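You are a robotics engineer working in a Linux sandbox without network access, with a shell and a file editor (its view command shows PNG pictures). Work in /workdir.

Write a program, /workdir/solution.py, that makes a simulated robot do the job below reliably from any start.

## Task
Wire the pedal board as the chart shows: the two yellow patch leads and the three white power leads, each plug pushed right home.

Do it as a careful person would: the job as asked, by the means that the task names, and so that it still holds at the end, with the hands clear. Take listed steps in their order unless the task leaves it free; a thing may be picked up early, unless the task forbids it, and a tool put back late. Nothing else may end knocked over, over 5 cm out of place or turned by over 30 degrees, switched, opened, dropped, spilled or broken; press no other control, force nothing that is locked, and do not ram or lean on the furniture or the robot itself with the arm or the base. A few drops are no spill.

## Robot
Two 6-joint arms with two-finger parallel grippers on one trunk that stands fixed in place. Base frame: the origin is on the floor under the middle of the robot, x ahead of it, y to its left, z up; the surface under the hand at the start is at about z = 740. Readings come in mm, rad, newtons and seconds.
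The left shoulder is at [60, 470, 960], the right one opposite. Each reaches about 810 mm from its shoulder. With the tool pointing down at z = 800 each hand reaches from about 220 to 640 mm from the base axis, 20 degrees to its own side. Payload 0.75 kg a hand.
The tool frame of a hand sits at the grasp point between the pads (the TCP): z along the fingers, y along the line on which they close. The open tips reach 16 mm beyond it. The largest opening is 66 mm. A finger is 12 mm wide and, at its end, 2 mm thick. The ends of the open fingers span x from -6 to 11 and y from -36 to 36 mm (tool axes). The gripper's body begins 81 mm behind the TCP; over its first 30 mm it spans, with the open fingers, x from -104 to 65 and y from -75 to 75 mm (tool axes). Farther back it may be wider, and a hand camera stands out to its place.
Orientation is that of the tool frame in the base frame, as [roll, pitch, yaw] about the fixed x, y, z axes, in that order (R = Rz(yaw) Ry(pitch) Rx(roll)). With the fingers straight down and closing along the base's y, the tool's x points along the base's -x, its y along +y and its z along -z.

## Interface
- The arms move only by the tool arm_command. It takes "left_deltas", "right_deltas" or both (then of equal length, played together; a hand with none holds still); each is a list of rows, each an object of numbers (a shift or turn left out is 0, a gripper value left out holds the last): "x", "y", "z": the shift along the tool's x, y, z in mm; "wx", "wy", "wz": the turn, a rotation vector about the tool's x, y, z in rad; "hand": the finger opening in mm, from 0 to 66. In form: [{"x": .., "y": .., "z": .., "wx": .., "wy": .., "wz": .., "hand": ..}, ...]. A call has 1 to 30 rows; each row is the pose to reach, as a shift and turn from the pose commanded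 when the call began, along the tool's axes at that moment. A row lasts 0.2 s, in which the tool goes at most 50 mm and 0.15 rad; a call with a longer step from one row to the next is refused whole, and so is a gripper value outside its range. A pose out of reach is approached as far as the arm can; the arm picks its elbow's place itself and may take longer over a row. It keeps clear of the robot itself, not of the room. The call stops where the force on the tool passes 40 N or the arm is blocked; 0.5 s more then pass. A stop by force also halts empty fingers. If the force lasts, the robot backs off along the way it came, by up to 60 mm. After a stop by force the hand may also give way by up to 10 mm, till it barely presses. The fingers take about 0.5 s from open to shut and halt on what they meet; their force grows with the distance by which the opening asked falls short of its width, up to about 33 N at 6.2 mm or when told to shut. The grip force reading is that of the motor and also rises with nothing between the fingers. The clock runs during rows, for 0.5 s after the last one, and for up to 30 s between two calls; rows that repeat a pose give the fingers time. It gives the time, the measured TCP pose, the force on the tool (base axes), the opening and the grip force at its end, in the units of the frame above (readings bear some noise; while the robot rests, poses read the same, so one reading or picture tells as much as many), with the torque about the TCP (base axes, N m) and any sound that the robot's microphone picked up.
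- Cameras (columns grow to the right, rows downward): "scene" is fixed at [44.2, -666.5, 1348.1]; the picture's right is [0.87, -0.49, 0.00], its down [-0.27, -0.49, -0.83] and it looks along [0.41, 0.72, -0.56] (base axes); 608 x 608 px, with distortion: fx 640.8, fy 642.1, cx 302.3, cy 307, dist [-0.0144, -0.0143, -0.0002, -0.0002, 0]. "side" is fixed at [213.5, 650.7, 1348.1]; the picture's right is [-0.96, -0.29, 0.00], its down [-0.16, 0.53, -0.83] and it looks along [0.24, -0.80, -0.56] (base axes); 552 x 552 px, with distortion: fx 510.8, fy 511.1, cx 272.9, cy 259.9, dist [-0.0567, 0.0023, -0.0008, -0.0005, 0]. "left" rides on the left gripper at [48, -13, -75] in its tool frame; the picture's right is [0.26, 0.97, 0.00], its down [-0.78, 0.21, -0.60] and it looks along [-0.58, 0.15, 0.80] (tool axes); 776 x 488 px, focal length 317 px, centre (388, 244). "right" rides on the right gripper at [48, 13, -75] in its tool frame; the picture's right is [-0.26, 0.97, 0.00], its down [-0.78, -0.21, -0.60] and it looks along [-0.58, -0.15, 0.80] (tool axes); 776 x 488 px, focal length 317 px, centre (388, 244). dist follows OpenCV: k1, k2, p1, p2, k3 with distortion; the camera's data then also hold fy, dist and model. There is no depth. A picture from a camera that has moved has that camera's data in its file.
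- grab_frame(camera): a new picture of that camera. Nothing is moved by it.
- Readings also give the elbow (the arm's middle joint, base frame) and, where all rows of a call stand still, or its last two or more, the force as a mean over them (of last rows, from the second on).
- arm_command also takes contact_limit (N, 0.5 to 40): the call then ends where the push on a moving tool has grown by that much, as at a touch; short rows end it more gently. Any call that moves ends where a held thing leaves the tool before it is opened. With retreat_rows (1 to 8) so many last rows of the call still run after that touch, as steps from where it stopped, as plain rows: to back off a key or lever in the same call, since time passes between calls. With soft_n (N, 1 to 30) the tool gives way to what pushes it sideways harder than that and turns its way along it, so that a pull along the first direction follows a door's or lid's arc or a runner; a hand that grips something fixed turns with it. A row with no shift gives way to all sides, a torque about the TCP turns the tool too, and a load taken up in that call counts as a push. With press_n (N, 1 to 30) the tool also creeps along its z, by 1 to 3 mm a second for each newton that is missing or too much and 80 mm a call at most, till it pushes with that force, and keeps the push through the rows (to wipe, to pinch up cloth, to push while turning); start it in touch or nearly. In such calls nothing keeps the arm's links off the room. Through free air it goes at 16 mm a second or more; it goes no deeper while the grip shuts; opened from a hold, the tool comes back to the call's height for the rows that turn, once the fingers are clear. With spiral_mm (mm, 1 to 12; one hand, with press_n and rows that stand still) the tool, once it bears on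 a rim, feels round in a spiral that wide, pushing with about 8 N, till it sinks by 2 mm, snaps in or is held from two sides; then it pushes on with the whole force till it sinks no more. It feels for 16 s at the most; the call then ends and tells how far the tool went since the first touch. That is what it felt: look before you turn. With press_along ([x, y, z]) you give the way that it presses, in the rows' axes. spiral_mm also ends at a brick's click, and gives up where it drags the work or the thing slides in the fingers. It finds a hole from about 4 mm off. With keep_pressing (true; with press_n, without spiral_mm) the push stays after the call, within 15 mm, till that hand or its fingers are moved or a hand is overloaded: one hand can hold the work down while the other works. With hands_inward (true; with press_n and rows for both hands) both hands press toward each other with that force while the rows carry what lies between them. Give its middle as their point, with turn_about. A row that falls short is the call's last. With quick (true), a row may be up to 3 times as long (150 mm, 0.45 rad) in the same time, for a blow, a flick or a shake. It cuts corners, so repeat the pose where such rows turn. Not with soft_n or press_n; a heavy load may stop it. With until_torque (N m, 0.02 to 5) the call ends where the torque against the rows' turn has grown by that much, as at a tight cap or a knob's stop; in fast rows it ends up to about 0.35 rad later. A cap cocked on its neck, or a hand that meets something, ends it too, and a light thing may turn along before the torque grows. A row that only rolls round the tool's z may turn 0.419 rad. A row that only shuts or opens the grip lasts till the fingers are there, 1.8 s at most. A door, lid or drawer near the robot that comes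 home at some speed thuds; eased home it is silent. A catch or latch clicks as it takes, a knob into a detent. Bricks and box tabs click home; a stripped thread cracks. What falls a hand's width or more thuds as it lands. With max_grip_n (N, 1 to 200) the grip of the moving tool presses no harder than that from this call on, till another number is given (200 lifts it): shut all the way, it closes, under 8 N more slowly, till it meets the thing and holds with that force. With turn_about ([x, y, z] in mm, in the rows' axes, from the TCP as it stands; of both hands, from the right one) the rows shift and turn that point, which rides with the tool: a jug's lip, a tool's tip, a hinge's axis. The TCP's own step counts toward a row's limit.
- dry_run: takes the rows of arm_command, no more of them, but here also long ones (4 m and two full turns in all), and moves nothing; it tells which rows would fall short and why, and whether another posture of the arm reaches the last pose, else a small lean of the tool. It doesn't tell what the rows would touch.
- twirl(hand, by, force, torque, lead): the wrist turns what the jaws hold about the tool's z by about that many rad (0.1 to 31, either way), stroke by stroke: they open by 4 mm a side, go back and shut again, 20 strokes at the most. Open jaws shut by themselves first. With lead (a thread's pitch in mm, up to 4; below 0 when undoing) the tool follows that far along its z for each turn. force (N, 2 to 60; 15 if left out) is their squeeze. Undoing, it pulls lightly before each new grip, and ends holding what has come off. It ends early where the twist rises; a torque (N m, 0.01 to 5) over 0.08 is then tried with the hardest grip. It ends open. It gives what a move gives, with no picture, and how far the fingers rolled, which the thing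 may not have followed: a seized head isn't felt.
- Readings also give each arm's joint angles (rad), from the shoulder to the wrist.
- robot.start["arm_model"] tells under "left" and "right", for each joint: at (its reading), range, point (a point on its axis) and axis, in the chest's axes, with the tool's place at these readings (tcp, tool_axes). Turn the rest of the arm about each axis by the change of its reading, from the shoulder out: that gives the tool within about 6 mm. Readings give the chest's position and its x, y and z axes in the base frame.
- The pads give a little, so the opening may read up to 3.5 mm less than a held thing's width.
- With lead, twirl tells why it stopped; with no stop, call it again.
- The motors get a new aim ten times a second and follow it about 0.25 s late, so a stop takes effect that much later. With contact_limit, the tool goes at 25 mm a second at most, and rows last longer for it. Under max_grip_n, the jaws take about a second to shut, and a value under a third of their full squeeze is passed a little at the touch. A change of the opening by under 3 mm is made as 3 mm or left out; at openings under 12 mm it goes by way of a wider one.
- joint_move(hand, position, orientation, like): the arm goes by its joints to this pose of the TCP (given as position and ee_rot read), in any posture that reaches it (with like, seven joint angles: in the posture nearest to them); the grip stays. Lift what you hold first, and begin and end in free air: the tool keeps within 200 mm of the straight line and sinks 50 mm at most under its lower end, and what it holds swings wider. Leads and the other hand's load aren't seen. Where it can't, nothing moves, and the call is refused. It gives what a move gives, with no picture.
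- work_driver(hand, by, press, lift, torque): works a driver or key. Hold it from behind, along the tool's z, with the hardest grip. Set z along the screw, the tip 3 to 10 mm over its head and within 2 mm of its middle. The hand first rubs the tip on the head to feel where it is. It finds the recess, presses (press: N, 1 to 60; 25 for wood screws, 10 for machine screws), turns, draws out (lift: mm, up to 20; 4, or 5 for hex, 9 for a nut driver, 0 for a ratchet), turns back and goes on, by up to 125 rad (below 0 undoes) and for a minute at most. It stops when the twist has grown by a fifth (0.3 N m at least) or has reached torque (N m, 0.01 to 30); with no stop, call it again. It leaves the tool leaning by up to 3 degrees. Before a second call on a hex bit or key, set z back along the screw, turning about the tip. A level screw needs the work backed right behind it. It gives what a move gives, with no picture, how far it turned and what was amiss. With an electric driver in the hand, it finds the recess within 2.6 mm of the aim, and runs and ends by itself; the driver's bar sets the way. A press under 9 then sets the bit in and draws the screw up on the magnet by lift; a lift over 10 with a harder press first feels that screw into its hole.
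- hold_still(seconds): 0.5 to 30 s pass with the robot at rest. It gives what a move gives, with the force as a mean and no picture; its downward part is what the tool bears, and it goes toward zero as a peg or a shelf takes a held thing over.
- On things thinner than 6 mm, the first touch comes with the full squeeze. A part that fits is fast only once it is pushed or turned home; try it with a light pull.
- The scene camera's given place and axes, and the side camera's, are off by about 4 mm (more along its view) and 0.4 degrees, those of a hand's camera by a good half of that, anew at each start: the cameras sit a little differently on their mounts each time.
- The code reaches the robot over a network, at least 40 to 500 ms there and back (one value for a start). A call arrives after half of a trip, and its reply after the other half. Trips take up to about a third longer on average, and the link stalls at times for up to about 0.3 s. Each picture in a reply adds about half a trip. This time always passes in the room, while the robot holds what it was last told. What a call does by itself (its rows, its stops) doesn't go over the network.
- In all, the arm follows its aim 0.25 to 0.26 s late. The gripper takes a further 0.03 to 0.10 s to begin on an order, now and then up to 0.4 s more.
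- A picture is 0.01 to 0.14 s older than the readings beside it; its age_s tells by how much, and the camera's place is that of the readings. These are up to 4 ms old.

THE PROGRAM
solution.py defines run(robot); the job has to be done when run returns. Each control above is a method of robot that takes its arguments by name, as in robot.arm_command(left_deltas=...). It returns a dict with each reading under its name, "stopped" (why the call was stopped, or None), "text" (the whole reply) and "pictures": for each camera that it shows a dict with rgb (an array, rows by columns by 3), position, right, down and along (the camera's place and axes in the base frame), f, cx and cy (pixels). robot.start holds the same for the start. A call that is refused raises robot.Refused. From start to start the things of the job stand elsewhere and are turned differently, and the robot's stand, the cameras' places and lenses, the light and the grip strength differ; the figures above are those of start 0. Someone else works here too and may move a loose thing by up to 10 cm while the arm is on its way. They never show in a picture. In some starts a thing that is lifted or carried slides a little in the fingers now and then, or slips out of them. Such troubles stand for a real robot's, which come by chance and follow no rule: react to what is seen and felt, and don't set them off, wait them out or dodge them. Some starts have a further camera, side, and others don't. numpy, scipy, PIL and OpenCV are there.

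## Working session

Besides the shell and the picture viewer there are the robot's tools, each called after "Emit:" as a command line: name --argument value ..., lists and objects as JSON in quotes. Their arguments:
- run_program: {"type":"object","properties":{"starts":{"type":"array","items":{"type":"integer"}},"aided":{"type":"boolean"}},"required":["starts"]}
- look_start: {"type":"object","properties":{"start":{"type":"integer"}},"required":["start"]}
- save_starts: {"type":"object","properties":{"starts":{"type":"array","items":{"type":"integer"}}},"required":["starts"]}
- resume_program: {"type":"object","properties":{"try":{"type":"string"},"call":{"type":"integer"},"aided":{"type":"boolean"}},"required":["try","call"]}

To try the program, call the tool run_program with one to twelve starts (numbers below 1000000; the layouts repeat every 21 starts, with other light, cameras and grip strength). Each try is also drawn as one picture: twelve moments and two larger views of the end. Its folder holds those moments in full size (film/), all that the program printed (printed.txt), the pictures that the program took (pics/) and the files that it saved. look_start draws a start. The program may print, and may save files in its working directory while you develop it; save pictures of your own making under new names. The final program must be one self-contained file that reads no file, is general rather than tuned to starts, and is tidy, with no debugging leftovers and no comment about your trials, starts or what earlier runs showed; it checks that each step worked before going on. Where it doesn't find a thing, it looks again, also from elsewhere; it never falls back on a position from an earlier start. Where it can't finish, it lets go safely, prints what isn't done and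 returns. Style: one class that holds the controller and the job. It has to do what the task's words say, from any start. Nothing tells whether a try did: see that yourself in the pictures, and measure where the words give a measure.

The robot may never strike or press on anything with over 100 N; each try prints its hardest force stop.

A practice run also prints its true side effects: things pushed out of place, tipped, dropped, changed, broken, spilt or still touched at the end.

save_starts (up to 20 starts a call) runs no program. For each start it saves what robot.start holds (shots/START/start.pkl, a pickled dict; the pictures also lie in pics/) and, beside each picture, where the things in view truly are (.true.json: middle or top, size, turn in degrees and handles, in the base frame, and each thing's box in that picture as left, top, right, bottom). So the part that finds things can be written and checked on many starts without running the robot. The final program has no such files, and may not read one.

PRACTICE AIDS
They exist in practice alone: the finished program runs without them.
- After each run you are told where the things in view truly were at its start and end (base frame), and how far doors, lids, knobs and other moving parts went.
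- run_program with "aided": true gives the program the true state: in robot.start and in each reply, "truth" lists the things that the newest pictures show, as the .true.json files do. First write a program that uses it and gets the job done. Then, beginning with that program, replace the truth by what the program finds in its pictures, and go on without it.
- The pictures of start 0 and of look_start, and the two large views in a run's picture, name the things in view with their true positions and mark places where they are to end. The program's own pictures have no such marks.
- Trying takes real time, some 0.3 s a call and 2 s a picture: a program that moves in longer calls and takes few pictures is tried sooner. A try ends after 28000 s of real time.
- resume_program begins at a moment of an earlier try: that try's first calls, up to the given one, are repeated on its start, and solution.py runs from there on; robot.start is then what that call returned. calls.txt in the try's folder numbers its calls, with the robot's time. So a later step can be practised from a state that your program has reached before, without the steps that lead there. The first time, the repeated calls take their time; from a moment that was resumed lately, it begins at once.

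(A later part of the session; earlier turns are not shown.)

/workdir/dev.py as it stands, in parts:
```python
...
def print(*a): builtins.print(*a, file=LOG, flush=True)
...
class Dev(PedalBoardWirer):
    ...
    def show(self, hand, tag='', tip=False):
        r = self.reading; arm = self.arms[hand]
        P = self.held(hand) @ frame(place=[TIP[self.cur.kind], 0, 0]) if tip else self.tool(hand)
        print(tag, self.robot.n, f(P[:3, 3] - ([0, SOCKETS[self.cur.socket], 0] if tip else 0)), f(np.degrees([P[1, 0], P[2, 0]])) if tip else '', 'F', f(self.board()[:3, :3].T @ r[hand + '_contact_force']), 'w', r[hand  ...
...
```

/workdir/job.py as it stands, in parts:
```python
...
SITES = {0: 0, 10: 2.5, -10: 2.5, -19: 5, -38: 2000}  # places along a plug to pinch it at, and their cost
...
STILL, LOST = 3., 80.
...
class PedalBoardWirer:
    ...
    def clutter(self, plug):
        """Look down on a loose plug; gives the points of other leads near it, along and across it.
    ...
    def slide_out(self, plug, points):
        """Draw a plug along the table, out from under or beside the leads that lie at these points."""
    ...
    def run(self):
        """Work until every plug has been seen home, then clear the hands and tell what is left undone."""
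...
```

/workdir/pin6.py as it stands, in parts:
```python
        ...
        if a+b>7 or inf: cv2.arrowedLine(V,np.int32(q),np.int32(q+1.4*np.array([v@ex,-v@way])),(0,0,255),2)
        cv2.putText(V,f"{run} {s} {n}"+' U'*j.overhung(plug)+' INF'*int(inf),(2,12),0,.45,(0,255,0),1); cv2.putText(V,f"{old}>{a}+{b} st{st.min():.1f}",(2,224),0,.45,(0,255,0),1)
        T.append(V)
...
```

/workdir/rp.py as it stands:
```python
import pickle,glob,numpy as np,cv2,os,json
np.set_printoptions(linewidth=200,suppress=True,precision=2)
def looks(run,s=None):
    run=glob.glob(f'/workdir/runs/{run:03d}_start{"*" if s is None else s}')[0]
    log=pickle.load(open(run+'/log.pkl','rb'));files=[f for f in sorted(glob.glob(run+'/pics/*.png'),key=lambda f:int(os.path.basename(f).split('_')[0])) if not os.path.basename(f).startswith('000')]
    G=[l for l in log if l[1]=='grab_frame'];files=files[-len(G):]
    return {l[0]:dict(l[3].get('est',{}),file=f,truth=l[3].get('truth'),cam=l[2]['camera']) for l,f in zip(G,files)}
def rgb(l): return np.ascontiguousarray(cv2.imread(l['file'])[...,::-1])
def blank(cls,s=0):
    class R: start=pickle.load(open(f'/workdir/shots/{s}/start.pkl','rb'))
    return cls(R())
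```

View /workdir/tmp/m.png

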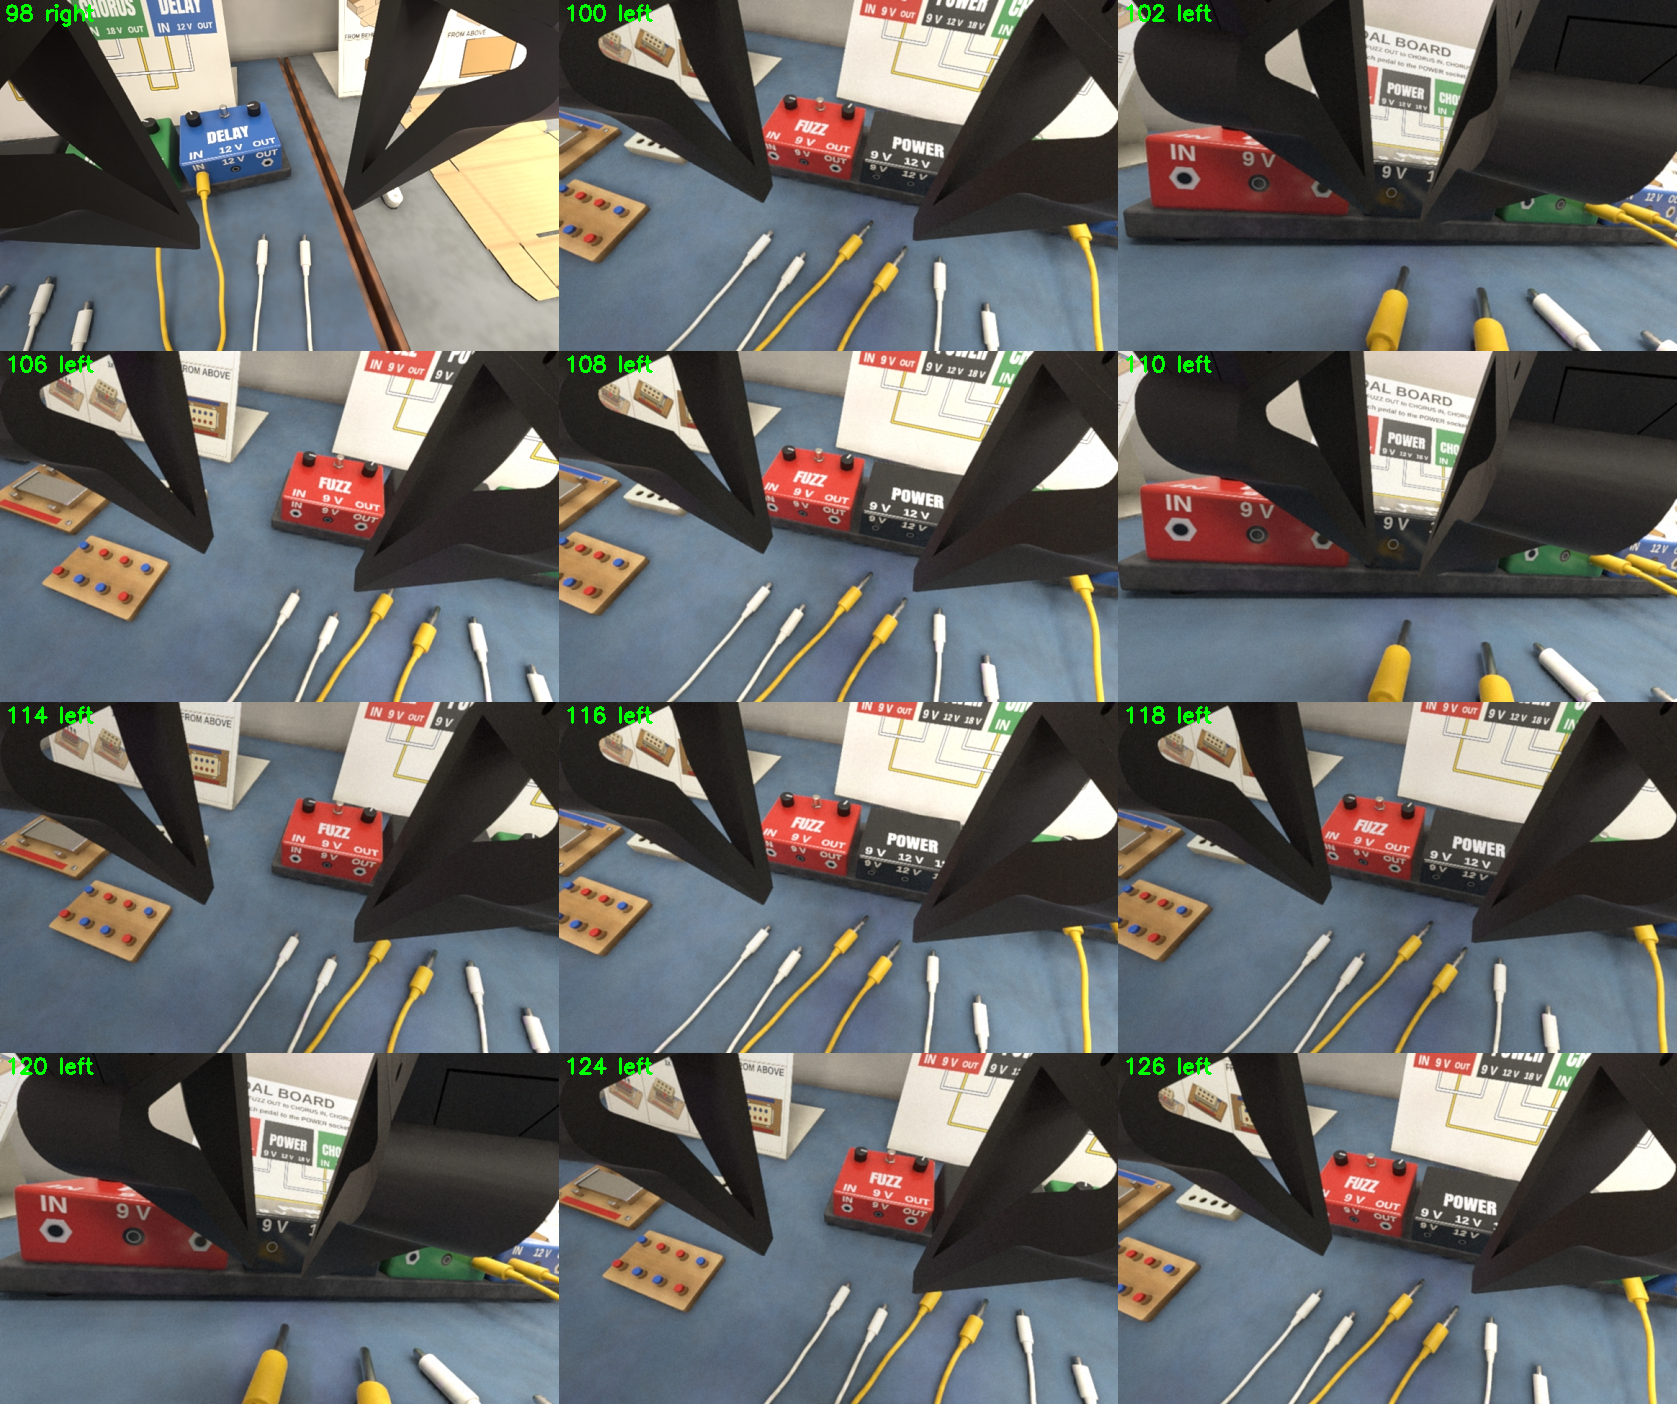

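```bash
cd /workdir && sed -i "s/' U'\*j.overhung(plug)/' U'*int(j.overhung(plug))/" pin6.py && python3 pin6.py && cp tmp/m.png tmp/w.png
```

```text
44 0.935990571975708
```

View /workdir/tmp/w.png

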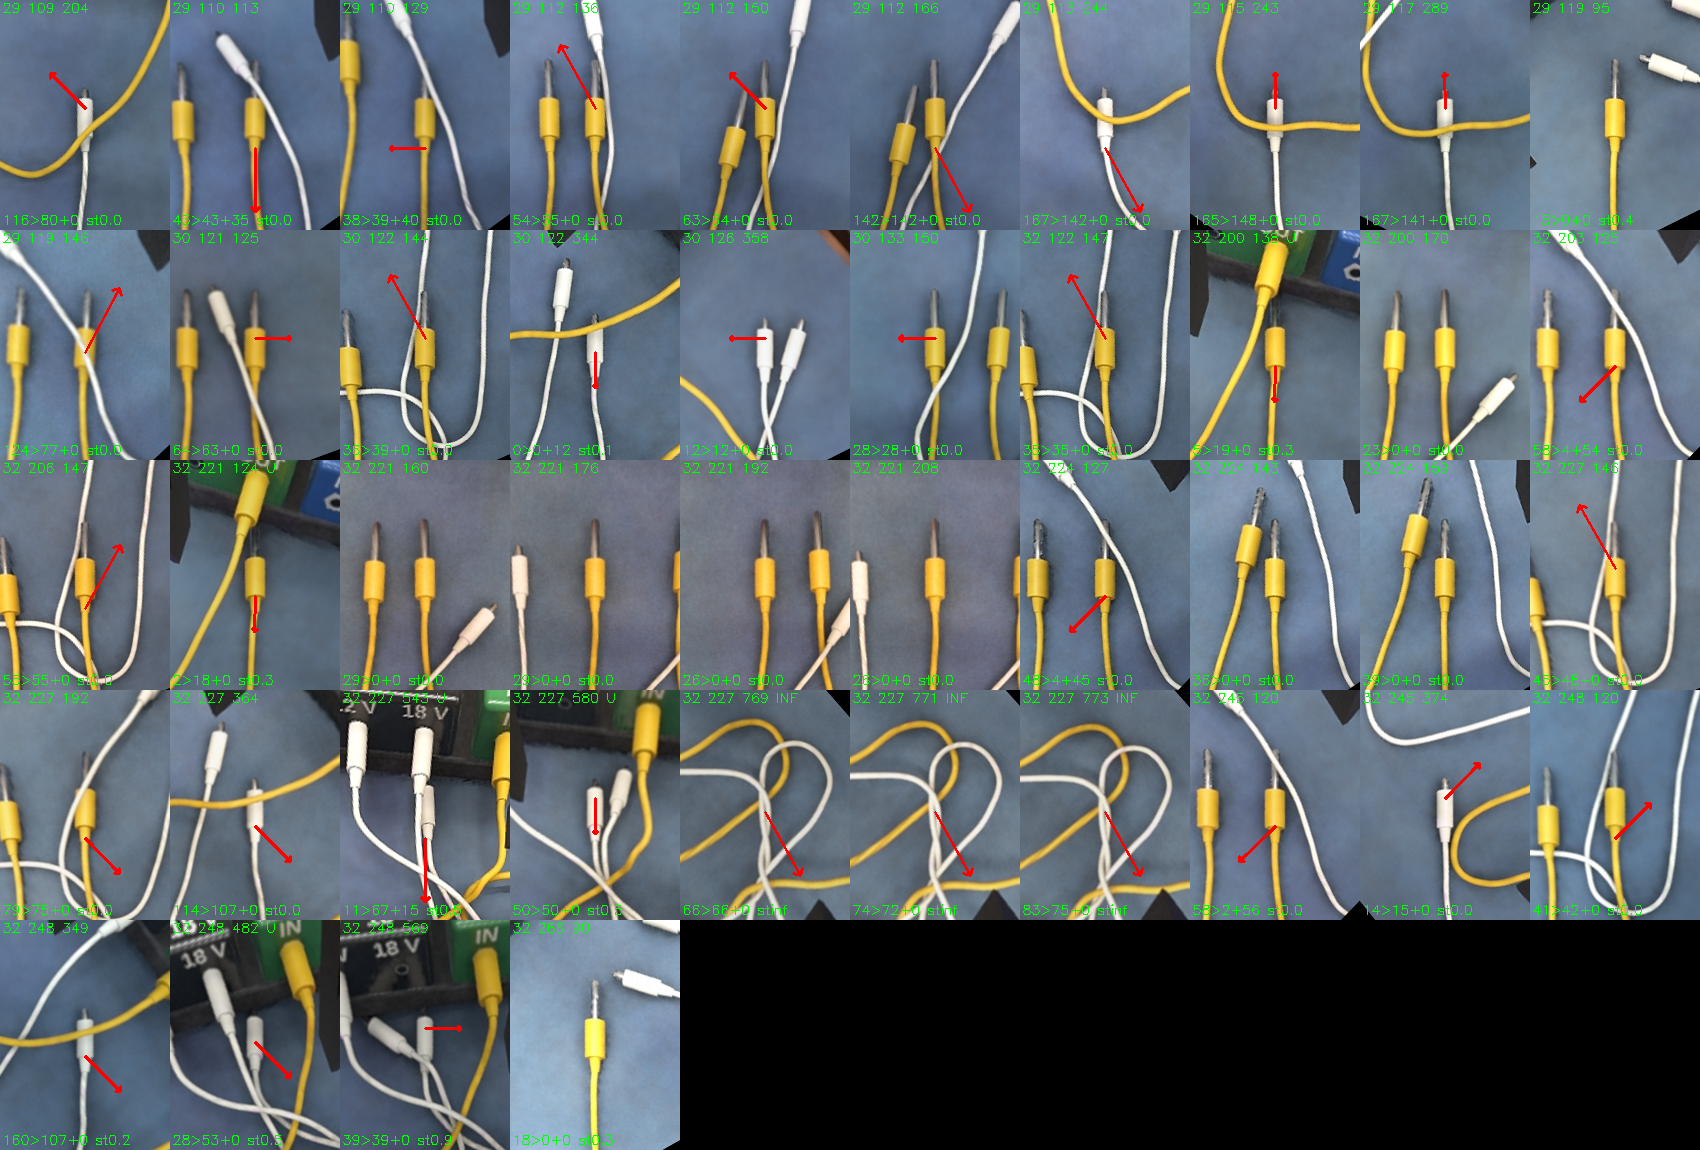

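```bash
cd /workdir && cp job.py old/job_v12.py && cat > exp2.py <<'E'
class Forced(Dev):
    def find_leads(self):
        super().find_leads(); self.todo = {'white', 'yellow'} if sum(p.pose[1] < 0 for p in self.plugs) < 6 else set(); print('forced', self.todo)
    def wire(self, plug, stage):
        if plug.kind in self.todo and plug.pose[0] > -100 and plug.slack <= STILL:
            self.todo.discard(plug.kind); self.cur = plug; print('WIRE', self.robot.n, plug.socket, 'FORCED'); SITES[-38] = -500
            try: return self.slide_out(plug, self.clutter(plug))
            finally: SITES[-38] = 2000; self.show('left'); self.show('right')
        return super().wire(plug, stage)
def experiment(robot):
    Forced(robot).run()
E
cat job.py dev.py exp2.py > solution.py; python3 -c "import ast;ast.parse(open('solution.py').read())"
```

```text
(no output)
```

Emit:
run_program --starts '[227,248,269,290,311,332,211,221,224,219]' --aided true

```text
start 227: the program ran to its end; ended at 1321 s after 652 calls; force stops 0; side effects: none; picture: runs/033_start227/film.png
truly, at the start (base frame, mm): yellow patch lead middle [286.0, 134.0, 743.0]; yellow patch plug middle [398.0, 121.0, 747.0], turned 71.0 degrees; yellow patch plug middle [383.0, 76.0, 747.0], turned 71.0 degrees; yellow patch lead middle [283.0, -79.0, 746.0]; yellow patch plug middle [392.0, -124.0, 747.0], turned 57.0 degrees; yellow patch plug middle [354.0, -162.0, 747.0], turned 57.0 degrees; white power lead middle [338.0, 263.0, 742.0]; white power plug middle [451.0, 267.0, 745.0], turned 80.0 degrees; white power plug middle [442.0, 219.0, 745.0], turned 80.0 degrees; white power lead middle [352.0, -83.0, 743.0]; white power plug middle [454.0, -46.0, 745.0], turned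 92.0 degrees; white power plug middle [469.0, -93.0, 745.0], turned 96.0 degrees; white power lead middle [365.0, -150.0, 743.0]; white power plug middle [476.0, -171.0, 745.0], turned 67.0 degrees; white power plug middle [457.0, -215.0, 745.0], turned 67.0 degrees; white rewound pickup middle [490.0, -413.0, 749.0], turned -6.0 degrees
truly, at the end (base frame, mm): yellow patch lead middle [426.0, 57.0, 767.0]; yellow patch plug middle [530.0, 144.0, 786.0], turned 88.0 degrees; yellow patch plug middle [522.0, -36.0, 786.0], turned 87.0 degrees; yellow patch lead middle [438.0, -88.0, 768.0]; yellow patch plug middle [518.0, -116.0, 786.0], turned 87.0 degrees; yellow patch plug middle [516.0, -166.0, 786.0], turned 87.0 degrees; white power lead middle [413.0, 141.0, 764.0]; white power plug middle [522.0, 184.0, 786.0], turned 88.0 degrees; white power plug middle [518.0, 94.0, 786.0], turned 87.0 degrees; white power lead middle [414.0, -50.0, 767.0]; white power plug middle [514.0, 14.0, 786.0], turned 88.0 degrees; white power plug middle [510.0, -75.0, 786.0], turned 87.0 degrees; white power lead middle [433.0, -78.0, 773.0]; white power plug middle [516.0, 54.0, 786.0], turned 88.0 degrees; white power plug middle [504.0, -205.0, 786.0], turned 87.0 degrees; red-tipped pole piece middle [330.0, 355.0, 754.0], turned -90.0 degrees
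truly, parts that move: brown flat box left front ear turns from 90 (shut) to 0 (open) degrees: -0 at the start, -0 to -0 on the way, -0 at the end

start 248: the program ran to its end; ended at 889 s after 488 calls; force stops 0; side effects: none; picture: runs/033_start248/film.png
truly, at the start (base frame, mm): yellow patch lead middle [286.0, 134.0, 743.0]; yellow patch plug middle [398.0, 121.0, 747.0], turned 71.0 degrees; yellow patch plug middle [383.0, 76.0, 747.0], turned 71.0 degrees; yellow patch lead middle [283.0, -79.0, 746.0]; yellow patch plug middle [392.0, -124.0, 747.0], turned 57.0 degrees; yellow patch plug middle [354.0, -162.0, 747.0], turned 57.0 degrees; white power lead middle [338.0, 262.0, 742.0]; white power plug middle [451.0, 266.0, 745.0], turned 80.0 degrees; white power plug middle [442.0, 219.0, 745.0], turned 80.0 degrees; white power lead middle [352.0, -83.0, 743.0]; white power plug middle [454.0, -46.0, 745.0], turned 92.0 degrees; white power plug middle [469.0, -94.0, 745.0], turned 96.0 degrees; white power lead middle [365.0, -150.0, 743.0]; white power plug middle [476.0, -171.0, 745.0], turned 67.0 degrees; white power plug middle [457.0, -215.0, 745.0], turned 67.0 degrees; pedal board middle [582.0, -14.0, 782.0], turned -93.0 degrees
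truly, at the end (base frame, mm): yellow patch lead middle [427.0, 56.0, 765.0]; yellow patch plug middle [530.0, 143.0, 786.0], turned 87.0 degrees; yellow patch plug middle [522.0, -36.0, 786.0], turned 87.0 degrees; yellow patch lead middle [408.0, -135.0, 772.0]; yellow patch plug middle [518.0, -116.0, 786.0], turned 87.0 degrees; yellow patch plug middle [516.0, -166.0, 786.0], turned 87.0 degrees; white power lead middle [413.0, 141.0, 764.0]; white power plug middle [522.0, 184.0, 786.0], turned 88.0 degrees; white power plug middle [518.0, 94.0, 786.0], turned 87.0 degrees; white power lead middle [417.0, -22.0, 761.0]; white power plug middle [514.0, 14.0, 786.0], turned 88.0 degrees; white power plug middle [510.0, -76.0, 786.0], turned 87.0 degrees; white power lead middle [426.0, -72.0, 768.0]; white power plug middle [516.0, 54.0, 786.0], turned 88.0 degrees; white power plug middle [504.0, -206.0, 786.0], turned 87.0 degrees; red-tipped pole piece middle [330.0, 355.0, 754.0], turned -90.0 degrees
truly, parts that move: brown flat box left front ear turns from 90 (shut) to 0 (open) degrees: -0 at the start, -0 to -0 on the way, -0 at the end

start 269: the program ran to its end; ended at 1051 s after 487 calls; force stops 0; side effects: none; picture: runs/033_start269/film.png
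truly, at the start (base frame, mm): yellow patch lead middle [286.0, 134.0, 743.0]; yellow patch plug middle [398.0, 121.0, 747.0], turned 71.0 degrees; yellow patch plug middle [383.0, 76.0, 747.0], turned 71.0 degrees; yellow patch lead middle [283.0, -79.0, 746.0]; yellow patch plug middle [392.0, -124.0, 747.0], turned 57.0 degrees; yellow patch plug middle [354.0, -162.0, 747.0], turned 57.0 degrees; white power lead middle [338.0, 262.0, 742.0]; white power plug middle [451.0, 266.0, 745.0], turned 80.0 degrees; white power plug middle [442.0, 219.0, 745.0], turned 80.0 degrees; white power lead middle [352.0, -83.0, 743.0]; white power plug middle [454.0, -46.0, 745.0], turned 92.0 degrees; white power plug middle [469.0, -94.0, 745.0], turned 96.0 degrees; white power lead middle [365.0, -150.0, 743.0]; white power plug middle [476.0, -171.0, 745.0], turned 67.0 degrees; white power plug middle [457.0, -215.0, 745.0], turned 67.0 degrees; pedal board middle [582.0, -14.0, 782.0], turned -93.0 degrees
truly, at the end (base frame, mm): yellow patch lead middle [427.0, 58.0, 765.0]; yellow patch plug middle [530.0, 144.0, 786.0], turned 88.0 degrees; yellow patch plug middle [522.0, -36.0, 786.0], turned 87.0 degrees; yellow patch lead middle [408.0, -133.0, 771.0]; yellow patch plug middle [519.0, -116.0, 786.0], turned 87.0 degrees; yellow patch plug middle [516.0, -166.0, 786.0], turned 87.0 degrees; white power lead middle [413.0, 143.0, 764.0]; white power plug middle [522.0, 184.0, 786.0], turned 87.0 degrees; white power plug middle [518.0, 94.0, 786.0], turned 87.0 degrees; white power lead middle [417.0, -18.0, 762.0]; white power plug middle [514.0, 14.0, 785.0], turned 87.0 degrees; white power plug middle [510.0, -76.0, 786.0], turned 87.0 degrees; white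 power lead middle [425.0, -70.0, 770.0]; white power plug middle [516.0, 54.0, 786.0], turned 88.0 degrees; white power plug middle [504.0, -205.0, 786.0], turned 87.0 degrees; red-tipped pole piece middle [330.0, 355.0, 754.0], turned -90.0 degrees
truly, parts that move: brown flat box left front ear turns from 90 (shut) to 0 (open) degrees: -0 at the start, -0 to -0 on the way, -0 at the end

start 290: the program ran to its end; ended at 957 s after 524 calls; force stops 0; side effects: none; picture: runs/033_start290/film.png
truly, at the start (base frame, mm): yellow patch lead middle [286.0, 134.0, 743.0]; yellow patch plug middle [398.0, 121.0, 747.0], turned 71.0 degrees; yellow patch plug middle [383.0, 76.0, 747.0], turned 71.0 degrees; yellow patch lead middle [283.0, -79.0, 746.0]; yellow patch plug middle [392.0, -124.0, 747.0], turned 57.0 degrees; yellow patch plug middle [354.0, -162.0, 747.0], turned 57.0 degrees; white power lead middle [338.0, 262.0, 742.0]; white power plug middle [451.0, 266.0, 745.0], turned 80.0 degrees; white power plug middle [442.0, 219.0, 745.0], turned 80.0 degrees; white power lead middle [352.0, -83.0, 743.0]; white power plug middle [454.0, -46.0, 745.0], turned 92.0 degrees; white power plug middle [469.0, -94.0, 745.0], turned 96.0 degrees; white power lead middle [365.0, -150.0, 743.0]; white power plug middle [476.0, -171.0, 745.0], turned 67.0 degrees; white power plug middle [457.0, -215.0, 745.0], turned 67.0 degrees; pedal board middle [582.0, -14.0, 782.0], turned -93.0 degrees
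truly, at the end (base frame, mm): yellow patch lead middle [427.0, 59.0, 764.0]; yellow patch plug middle [530.0, 143.0, 786.0], turned 88.0 degrees; yellow patch plug middle [522.0, -36.0, 786.0], turned 87.0 degrees; yellow patch lead middle [410.0, -131.0, 765.0]; yellow patch plug middle [519.0, -116.0, 786.0], turned 87.0 degrees; yellow patch plug middle [516.0, -166.0, 786.0], turned 87.0 degrees; white power lead middle [413.0, 141.0, 764.0]; white power plug middle [522.0, 184.0, 786.0], turned 88.0 degrees; white power plug middle [518.0, 94.0, 786.0], turned 88.0 degrees; white power lead middle [416.0, -25.0, 760.0]; white power plug middle [514.0, 14.0, 786.0], turned 88.0 degrees; white power plug middle [510.0, -76.0, 786.0], turned 87.0 degrees; white power lead middle [426.0, -72.0, 770.0]; white power plug middle [516.0, 54.0, 786.0], turned 88.0 degrees; white power plug middle [504.0, -206.0, 786.0], turned 87.0 degrees; red-tipped pole piece middle [330.0, 355.0, 754.0], turned -90.0 degrees
truly, parts that move: brown flat box left front ear turns from 90 (shut) to 0 (open) degrees: -0 at the start, -0 to -0 on the way, -0 at the end

start 311: the program ran to its end; ended at 877 s after 492 calls; force stops 0; side effects: none; picture: runs/033_start311/film.png
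truly, at the start (base frame, mm): yellow patch lead middle [286.0, 134.0, 743.0]; yellow patch plug middle [398.0, 121.0, 747.0], turned 71.0 degrees; yellow patch plug middle [383.0, 76.0, 747.0], turned 71.0 degrees; yellow patch lead middle [283.0, -79.0, 746.0]; yellow patch plug middle [392.0, -124.0, 747.0], turned 57.0 degrees; yellow patch plug middle [354.0, -162.0, 747.0], turned 57.0 degrees; white power lead middle [338.0, 262.0, 742.0]; white power plug middle [451.0, 266.0, 745.0], turned 80.0 degrees; white power plug middle [442.0, 219.0, 745.0], turned 80.0 degrees; white power lead middle [352.0, -83.0, 743.0]; white power plug middle [454.0, -46.0, 745.0], turned 92.0 degrees; white power plug middle [469.0, -94.0, 745.0], turned 96.0 degrees; white power lead middle [365.0, -150.0, 743.0]; white power plug middle [476.0, -171.0, 745.0], turned 67.0 degrees; white power plug middle [457.0, -215.0, 745.0], turned 67.0 degrees; red-tipped pole piece middle [330.0, 355.0, 754.0], turned -90.0 degrees
truly, at the end (base frame, mm): yellow patch lead middle [428.0, 57.0, 765.0]; yellow patch plug middle [531.0, 144.0, 786.0], turned 87.0 degrees; yellow patch plug middle [522.0, -36.0, 786.0], turned 87.0 degrees; yellow patch lead middle [409.0, -134.0, 771.0]; yellow patch plug middle [519.0, -116.0, 786.0], turned 87.0 degrees; yellow patch plug middle [516.0, -166.0, 786.0], turned 87.0 degrees; white power lead middle [413.0, 141.0, 764.0]; white power plug middle [523.0, 184.0, 786.0], turned 87.0 degrees; white power plug middle [518.0, 94.0, 786.0], turned 87.0 degrees; white power lead middle [419.0, -14.0, 764.0]; white power plug middle [514.0, 15.0, 785.0], turned 87.0 degrees; white power plug middle [510.0, -75.0, 786.0], turned 87.0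 degrees; white power lead middle [425.0, -69.0, 771.0]; white power plug middle [517.0, 54.0, 786.0], turned 88.0 degrees; white power plug middle [504.0, -205.0, 786.0], turned 87.0 degrees; red-tipped pole piece middle [330.0, 355.0, 754.0], turned -90.0 degrees
truly, parts that move: brown flat box left front ear turns from 90 (shut) to 0 (open) degrees: -0 at the start, -0 to -0 on the way, -0 at the end

start 332: the program ran to its end; ended at 977 s after 500 calls; force stops 0; side effects: none; picture: runs/033_start332/film.png
truly, at the start (base frame, mm): yellow patch lead middle [286.0, 134.0, 743.0]; yellow patch plug middle [398.0, 121.0, 747.0], turned 71.0 degrees; yellow patch plug middle [383.0, 76.0, 747.0], turned 71.0 degrees; yellow patch lead middle [283.0, -79.0, 746.0]; yellow patch plug middle [392.0, -124.0, 747.0], turned 57.0 degrees; yellow patch plug middle [354.0, -162.0, 747.0], turned 57.0 degrees; white power lead middle [338.0, 262.0, 742.0]; white power plug middle [451.0, 266.0, 745.0], turned 80.0 degrees; white power plug middle [442.0, 219.0, 745.0], turned 80.0 degrees; white power lead middle [352.0, -83.0, 743.0]; white power plug middle [454.0, -46.0, 745.0], turned 92.0 degrees; white power plug middle [469.0, -94.0, 745.0], turned 96.0 degrees; white power lead middle [365.0, -150.0, 743.0]; white power plug middle [476.0, -171.0, 745.0], turned 67.0 degrees; white power plug middle [457.0, -215.0, 745.0], turned 67.0 degrees; pedal board middle [582.0, -14.0, 782.0], turned -93.0 degrees
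truly, at the end (base frame, mm): yellow patch lead middle [428.0, 57.0, 764.0]; yellow patch plug middle [530.0, 143.0, 786.0], turned 88.0 degrees; yellow patch plug middle [522.0, -36.0, 786.0], turned 87.0 degrees; yellow patch lead middle [409.0, -132.0, 769.0]; yellow patch plug middle [519.0, -116.0, 786.0], turned 87.0 degrees; yellow patch plug middle [516.0, -166.0, 786.0], turned 87.0 degrees; white power lead middle [413.0, 141.0, 764.0]; white power plug middle [522.0, 184.0, 786.0], turned 88.0 degrees; white power plug middle [518.0, 94.0, 786.0], turned 87.0 degrees; white power lead middle [416.0, -27.0, 760.0]; white power plug middle [514.0, 14.0, 786.0], turned 88.0 degrees; white power plug middle [510.0, -76.0, 786.0], turned 87.0 degrees; white power lead middle [427.0, -73.0, 769.0]; white power plug middle [516.0, 54.0, 786.0], turned 88.0 degrees; white power plug middle [504.0, -205.0, 786.0], turned 87.0 degrees; red-tipped pole piece middle [330.0, 355.0, 754.0], turned -90.0 degrees
truly, parts that move: brown flat box left front ear turns from 90 (shut) to 0 (open) degrees: -0 at the start, -0 to -0 on the way, -0 at the end

start 211: the program ran to its end; ended at 808 s after 451 calls; force stops 1, the hardest at 40 N; side effects: none; picture: runs/033_start211/film.png
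truly, at the start (base frame, mm): yellow patch lead middle [315.0, 102.0, 743.0]; yellow patch plug middle [426.0, 83.0, 747.0], turned 68.0 degrees; yellow patch plug middle [408.0, 38.0, 747.0], turned 68.0 degrees; yellow patch lead middle [301.0, -116.0, 743.0]; yellow patch plug middle [412.0, -98.0, 747.0], turned 87.0 degrees; yellow patch plug middle [409.0, -146.0, 747.0], turned 87.0 degrees; white power lead middle [271.0, 186.0, 742.0]; white power plug middle [384.0, 184.0, 745.0], turned 77.0 degrees; white power plug middle [373.0, 138.0, 745.0], turned 77.0 degrees; white power lead middle [315.0, -39.0, 742.0]; white power plug middle [425.0, -11.0, 745.0], turned 92.0 degrees; white power plug middle [426.0, -59.0, 745.0], turned 92.0 degrees; white power lead middle [313.0, -239.0, 742.0]; white power plug middle [426.0, -237.0, 745.0], turned 79.0 degrees; white power plug middle [416.0, -284.0, 745.0], turned 79.0 degrees; pedal board middle [559.0, -19.0, 782.0], turned -85.0 degrees
truly, at the end (base frame, mm): yellow patch lead middle [397.0, 31.0, 767.0]; yellow patch plug middle [489.0, 131.0, 786.0], turned 95.0 degrees; yellow patch plug middle [503.0, -49.0, 786.0], turned 94.0 degrees; yellow patch lead middle [404.0, -162.0, 767.0]; yellow patch plug middle [510.0, -128.0, 786.0], turned 95.0 degrees; yellow patch plug middle [514.0, -178.0, 786.0], turned 95.0 degrees; white power lead middle [372.0, 116.0, 764.0]; white power plug middle [475.0, 170.0, 786.0], turned 95.0 degrees; white power plug middle [483.0, 80.0, 786.0], turned 95.0 degrees; white power lead middle [386.0, -50.0, 763.0]; white power plug middle [489.0, 0.0, 786.0], turned 95.0 degrees; white power plug middle [496.0, -89.0, 786.0], turned 95.0 degrees; white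 power lead middle [410.0, -96.0, 770.0]; white power plug middle [486.0, 40.0, 786.0], turned 96.0 degrees; white power plug middle [507.0, -219.0, 786.0], turned 94.0 degrees; red-tipped pole piece middle [330.0, 355.0, 754.0], turned -90.0 degrees
truly, parts that move: brown flat box left front ear turns from 90 (shut) to 0 (open) degrees: -0 at the start, -0 to -0 on the way, -0 at the end

start 221: the program ran to its end; ended at 2825 s after 1331 calls; force stops 1, the hardest at 41 N; side effects: none; picture: runs/033_start221/film.png
truly, at the start (base frame, mm): yellow patch lead middle [322.0, 215.0, 745.0]; yellow patch plug middle [428.0, 247.0, 747.0], turned 97.0 degrees; yellow patch plug middle [435.0, 212.0, 747.0], turned 98.0 degrees; yellow patch lead middle [260.0, -16.0, 744.0]; yellow patch plug middle [351.0, 52.0, 747.0], turned 115.0 degrees; yellow patch plug middle [370.0, 7.0, 747.0], turned 111.0 degrees; white power lead middle [348.0, 317.0, 742.0]; white power plug middle [458.0, 346.0, 745.0], turned 93.0 degrees; white power plug middle [460.0, 298.0, 745.0], turned 92.0 degrees; white power lead middle [290.0, 208.0, 743.0]; white power plug middle [396.0, 170.0, 746.0], turned 59.0 degrees; white power plug middle [370.0, 126.0, 745.0], turned 59.0 degrees; white power lead middle [293.0, -56.0, 742.0]; white power plug middle [406.0, -46.0, 745.0], turned 84.0 degrees; white power plug middle [400.0, -94.0, 745.0], turned 82.0 degrees; pedal board middle [580.0, 103.0, 782.0], turned -93.0 degrees
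truly, at the end (base frame, mm): yellow patch lead middle [426.0, 173.0, 765.0]; yellow patch plug middle [530.0, 260.0, 786.0], turned 87.0 degrees; yellow patch plug middle [520.0, 81.0, 786.0], turned 88.0 degrees; yellow patch lead middle [407.0, -18.0, 765.0]; yellow patch plug middle [516.0, 1.0, 786.0], turned 87.0 degrees; yellow patch plug middle [514.0, -49.0, 786.0], turned 87.0 degrees; white power lead middle [412.0, 259.0, 764.0]; white power plug middle [522.0, 301.0, 786.0], turned 87.0 degrees; white power plug middle [517.0, 211.0, 786.0], turned 87.0 degrees; white power lead middle [415.0, 100.0, 759.0]; white power plug middle [506.0, 125.0, 747.0], turned -64.0 degrees; white power plug middle [508.0, 42.0, 785.0], turned -93.0 degrees; white power lead middle [421.0, 47.0, 771.0]; white power plug middle [515.0, 171.0, 786.0], turned 87.0 degrees; white power plug middle [501.0, -88.0, 786.0], turned 87.0 degrees; white rewound pickup middle [490.0, -263.0, 749.0], turned -6.0 degrees
truly, parts that move: brown flat box left front ear turns from 90 (shut) to 0 (open) degrees: -0 at the start, -0 to -0 on the way, -0 at the end; brown flat box left side turns from 90 (shut) to 0 (open) degrees: 0 at the start, 0 to 0 on the way, 0 at the end

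start 224: the program ran to its end; ended at 743 s after 412 calls; force stops 0; side effects: none; picture: runs/033_start224/film.png
truly, at the start (base frame, mm): yellow patch lead middle [315.0, 273.0, 743.0]; yellow patch plug middle [421.0, 234.0, 747.0], turned 57.0 degrees; yellow patch plug middle [395.0, 193.0, 747.0], turned 57.0 degrees; yellow patch lead middle [332.0, 37.0, 743.0]; yellow patch plug middle [445.0, 34.0, 747.0], turned 76.0 degrees; yellow patch plug middle [434.0, -12.0, 747.0], turned 76.0 degrees; white power lead middle [304.0, 361.0, 742.0]; white power plug middle [417.0, 353.0, 745.0], turned 74.0 degrees; white power plug middle [404.0, 307.0, 745.0], turned 74.0 degrees; white power lead middle [368.0, 127.0, 742.0]; white power plug middle [480.0, 146.0, 745.0], turned 87.0 degrees; white power plug middle [477.0, 98.0, 745.0], turned 87.0 degrees; white power lead middle [368.0, -173.0, 742.0]; white power plug middle [457.0, -102.0, 745.0], turned 116.0 degrees; white power plug middle [478.0, -146.0, 745.0], turned 116.0 degrees; blue-tipped pole piece middle [416.0, 505.0, 754.0], turned -90.0 degrees
truly, at the end (base frame, mm): yellow patch lead middle [456.0, 212.0, 768.0]; yellow patch plug middle [559.0, 300.0, 786.0], turned 89.0 degrees; yellow patch plug middle [554.0, 120.0, 786.0], turned 88.0 degrees; yellow patch lead middle [442.0, 16.0, 770.0]; yellow patch plug middle [552.0, 40.0, 786.0], turned 88.0 degrees; yellow patch plug middle [551.0, -10.0, 786.0], turned 88.0 degrees; white power lead middle [441.0, 295.0, 765.0]; white power plug middle [549.0, 340.0, 786.0], turned 89.0 degrees; white power plug middle [547.0, 250.0, 786.0], turned 89.0 degrees; white power lead middle [437.0, 125.0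, 762.0]; white power plug middle [545.0, 170.0, 786.0], turned 89.0 degrees; white power plug middle [542.0, 80.0, 786.0], turned 88.0 degrees; white power lead middle [456.0, 82.0, 771.0]; white power plug middle [546.0, 210.0, 786.0], turned 89.0 degrees; white power plug middle [539.0, -50.0, 786.0], turned 88.0 degrees; brown flat box left front ear middle [410.0, -362.0, 741.0], turned to -0.0 degrees (shut 90.0, open 0.0)
truly, parts that move: brown flat box inner wall turns from 90 (shut) to 0 (open) degrees: -0 at the start, -0 to -0 on the way, -0 at the end; brown flat box left front ear turns from 90 (shut) to 0 (open) degrees: -0 at the start, -0 to -0 on the way, -0 at the end

start 219: the program ran to its end; ended at 702 s after 422 calls; force stops 0; side effects: none; picture: runs/033_start219/film.png
truly, at the start (base frame, mm): yellow patch lead middle [305.0, 224.0, 743.0]; yellow patch plug middle [418.0, 236.0, 747.0], turned 84.0 degrees; yellow patch plug middle [413.0, 188.0, 747.0], turned 84.0 degrees; yellow patch lead middle [273.0, -50.0, 744.0]; yellow patch plug middle [370.0, 9.0, 747.0], turned 112.0 degrees; yellow patch plug middle [385.0, -35.0, 747.0], turned 108.0 degrees; white power lead middle [331.0, 334.0, 742.0]; white power plug middle [435.0, 380.0, 745.0], turned 101.0 degrees; white power plug middle [444.0, 333.0, 745.0], turned 101.0 degrees; white power lead middle [328.0, 115.0, 742.0]; white power plug middle [440.0, 132.0, 745.0], turned 86.0 degrees; white power plug middle [436.0, 84.0, 745.0], turned 86.0 degrees; white power lead middle [285.0, -123.0, 742.0]; white power plug middle [394.0, -107.0, 745.0], turned 89.0 degrees; white power plug middle [396.0, -154.0, 745.0], turned 85.0 degrees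; red-tipped pole piece middle [330.0, 505.0, 754.0], turned -90.0 degrees
truly, at the end (base frame, mm): yellow patch lead middle [399.0, 234.0, 768.0]; yellow patch plug middle [502.0, 319.0, 786.0], turned 88.0 degrees; yellow patch plug middle [495.0, 139.0, 786.0], turned 88.0 degrees; yellow patch lead middle [383.0, 39.0, 765.0]; yellow patch plug middle [492.0, 59.0, 786.0], turned 88.0 degrees; yellow patch plug middle [490.0, 9.0, 786.0], turned 88.0 degrees; white power lead middle [385.0, 323.0, 764.0]; white power plug middle [494.0, 360.0, 786.0], turned 88.0 degrees; white power plug middle [490.0, 270.0, 786.0], turned 88.0 degrees; white power lead middle [379.0, 152.0, 763.0]; white power plug middle [487.0, 190.0, 786.0], turned 88.0 degrees; white power plug middle [484.0, 100.0, 786.0], turned 88.0 degrees; white power lead middle [397.0, 103.0, 769.0]; white power plug middle [489.0, 230.0, 786.0], turned 88.0 degrees; white power plug middle [478.0, -30.0, 785.0], turned 89.0 degrees; pedal board middle [555.0, 162.0, 782.0], turned -92.0 degrees
truly, parts that move: brown flat box left front ear turns from 90 (shut) to 0 (open) degrees: -0 at the start, -0 to -0 on the way, -0 at the end
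```

```bash
cd /workdir; grep "^WIRE\|^RESEAT\|^! \|^Setback\|^INSPECT\|^ LAY" runs/033_start221/log.txt | cut -c1-200 | head -120
```

```text
WIRE 14 DELAY 12 V FORCED
! SLIDE 16 DELAY 12 V site -38 by [-25 2]
WIRE 32 DELAY 12 V -195.0 real 175 SHIFT
 LAY 42 [-165.0 -274.7 -40.5 -0.3 0.0]
WIRE 52 POWER 12 V 65.0 real 240 SHIFT
 LAY 62 [-141.2 -229.4 -40.5 -0.3 0.0]
WIRE 69 CHORUS 18 V -65.0 real 301 SHIFT
 LAY 79 [-142.2 -35.6 -40.5 -0.5 0.0]
WIRE 87 POWER 9 V 105.0 real 384 SHIFT
 LAY 97 [-105.6 189.8 -40.5 0.1 0.0]
WIRE 103 CHORUS OUT -105.0 real 445
WIRE 140 DELAY IN FORCED
! SLIDE 142 DELAY IN site -38 by [-24 -6]
WIRE 154 DELAY IN -155.0 real 600
WIRE 189 CHORUS IN -25.0 real 675
WIRE 226 FUZZ OUT 155.0 real 752
WIRE 262 POWER 9 V 105.0 real 820
WIRE 292 FUZZ 9 V 195.0 real 873
WIRE 318 CHORUS 18 V -65.0 real 916
! SLIDE 320 CHORUS 18 V site -10 by [13 33]
WIRE 332 CHORUS 18 V -65.0 real 949
WIRE 382 POWER 12 V 65.0 real 1081
WIRE 435 DELAY 12 V -195.0 real 1231
WIRE 484 POWER 18 V 25.0 real 1361
! SETBACK 484 ['advance', 'wire', 'wire', 'wire']
Setback: the plug is not to be seen
WIRE 508 POWER 18 V 25.0 real 1408
! SETBACK 508 ['advance', 'wire', 'wire', 'wire']
Setback: the plug is not to be seen
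WIRE 532 POWER 18 V 25.0 real 1454
! SETBACK 532 ['advance', 'wire', 'wire', 'wire']
Setback: the plug is not to be seen
WIRE 543 POWER 18 V 25.0 real 1475
! SETBACK 545 ['wire', 'wire', 'wire', 'clutter', 'clutter']
Setback: the plug is not where it was
WIRE 568 POWER 18 V 25.0 real 1523
! SETBACK 568 ['advance', 'wire', 'wire', 'wire']
Setback: the plug is not to be seen
WIRE 592 POWER 18 V 25.0 real 1568
! SETBACK 592 ['advance', 'wire', 'wire', 'wire']
Setback: the plug is not to be seen
WIRE 616 POWER 18 V 25.0 real 1613
! SETBACK 616 ['advance', 'wire', 'wire', 'wire']
Setback: the plug is not to be seen
WIRE 640 POWER 18 V 25.0 real 1659
! SETBACK 640 ['advance', 'wire', 'wire', 'wire']
Setback: the plug is not to be seen
WIRE 664 POWER 18 V 25.0 real 1706
! SETBACK 664 ['advance', 'wire', 'wire', 'wire']
Setback: the plug is not to be seen
WIRE 679 POWER 18 V 25.0 real 1735
! SETBACK 681 ['wire', 'wire', 'wire', 'clutter', 'clutter']
Setback: the plug is not where it was
WIRE 704 POWER 18 V 25.0 real 1783
! SETBACK 704 ['advance', 'wire', 'wire', 'wire']
Setback: the plug is not to be seen
WIRE 728 POWER 18 V 25.0 real 1828
! SETBACK 728 ['advance', 'wire', 'wire', 'wire']
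Setback: the plug is not to be seen
WIRE 752 POWER 18 V 25.0 real 1875
! SETBACK 752 ['advance', 'wire', 'wire', 'wire']
Setback: the plug is not to be seen
WIRE 776 POWER 18 V 25.0 real 1922
! SETBACK 776 ['advance', 'wire', 'wire', 'wire']
Setback: the plug is not to be seen
WIRE 800 POWER 18 V 25.0 real 1972
! SETBACK 800 ['advance', 'wire', 'wire', 'wire']
Setback: the plug is not to be seen
WIRE 815 POWER 18 V 25.0 real 2001
! SETBACK 817 ['wire', 'wire', 'wire', 'clutter', 'clutter']
Setback: the plug is not where it was
WIRE 840 POWER 18 V 25.0 real 2051
! SETBACK 840 ['advance', 'wire', 'wire', 'wire']
Setback: the plug is not to be seen
WIRE 853 POWER 18 V 25.0 real 2077
! STOP 861 stopped in row 5 (left hand): the force on the tool passed its limit at 41 N (the readings are from after the stop); the commanded pose is now the measured one
! TEXT 861 stopped in row 5 (left hand): the force on the tool passed its limit at 41 N (the readings are from after the stop); the commanded pose is now the measured one
! SETBACK 861 ['pick', 'pinch', 'settle', 'go', 'go']
Setback: stopped in row 5 (left hand): the force on the tool passed its limit at 41 N (the readings are from after the stop); the commanded pose is now the measured one
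WIRE 870 POWER 18 V 25.0 real 2112
! SETBACK 872 ['wire', 'wire', 'wire', 'clutter', 'clutter']
Setback: the plug is not where it was
WIRE 895 POWER 18 V 25.0 real 2161
! SETBACK 895 ['advance', 'wire', 'wire', 'wire']
Setback: the plug is not to be seen
WIRE 919 POWER 18 V 25.0 real 2205
! SETBACK 919 ['advance', 'wire', 'wire', 'wire']
Setback: the plug is not to be seen
WIRE 943 POWER 18 V 25.0 real 2250
! SETBACK 943 ['advance', 'wire', 'wire', 'wire']
Setback: the plug is not to be seen
WIRE 967 POWER 18 V 25.0 real 2295
! SETBACK 967 ['advance', 'wire', 'wire', 'wire']
Setback: the plug is not to be seen
WIRE 984 POWER 18 V 25.0 real 2328
! SETBACK 986 ['wire', 'wire', 'wire', 'clutter', 'clutter']
Setback: the plug is not where it was
WIRE 1009 POWER 18 V 25.0 real 2373
! SETBACK 1009 ['advance', 'wire', 'wire', 'wire']
Setback: the plug is not to be seen
WIRE 1033 POWER 18 V 25.0 real 2422
! SETBACK 1033 ['advance', 'wire', 'wire', 'wire']
Setback: the plug is not to be seen
WIRE 1048 POWER 18 V 25.0 real 2450
! SETBACK 1050 ['wire', 'wire', 'wire', 'clutter', 'clutter']
Setback: the plug is not where it was
WIRE 1073 POWER 18 V 25.0 real 2496
! SETBACK 1073 ['advance', 'wire', 'wire', 'wire']
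Setback: the plug is not to be seen
WIRE 1097 POWER 18 V 25.0 real 2566
! SETBACK 1097 ['advance', 'wire', 'wire', 'wire']
Setback: the plug is not to be seen
WIRE 1121 POWER 18 V 25.0 real 2625
! SETBACK 1121 ['advance', 'wire', 'wire', 'wire']
Setback: the plug is not to be seen
WIRE 1136 POWER 18 V 25.0 real 2652
! SETBACK 1138 ['wire', 'wire', 'wire', 'clutter', 'clutter']
Setback: the plug is not where it was
WIRE 1161 POWER 18 V 25.0 real 2695
! SETBACK 1161 ['advance', 'wire', 'wire', 'wire']
```

```bash
cd /workdir; cat exp2.py; wc -l job.py dev.py; ls runs | tail -15
```

```text
class Forced(Dev):
    def find_leads(self):
        super().find_leads(); self.todo = {'white', 'yellow'} if sum(p.pose[1] < 0 for p in self.plugs) < 6 else set(); print('forced', self.todo)
    def wire(self, plug, stage):
        if plug.kind in self.todo and plug.pose[0] > -100 and plug.slack <= STILL:
            self.todo.discard(plug.kind); self.cur = plug; print('WIRE', self.robot.n, plug.socket, 'FORCED'); SITES[-38] = -500
            try: return self.slide_out(plug, self.clutter(plug))
            finally: SITES[-38] = 2000; self.show('left'); self.show('right')
        return super().wire(plug, stage)
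def experiment(robot):
    Forced(robot).run()
 1333 job.py
  122 dev.py
 1455 total
032_start224
032_start227
032_start245
032_start248
032_start266
033_start211
033_start219
033_start221
033_start224
033_start227
033_start248
033_start269
033_start290
033_start311
033_start332
```

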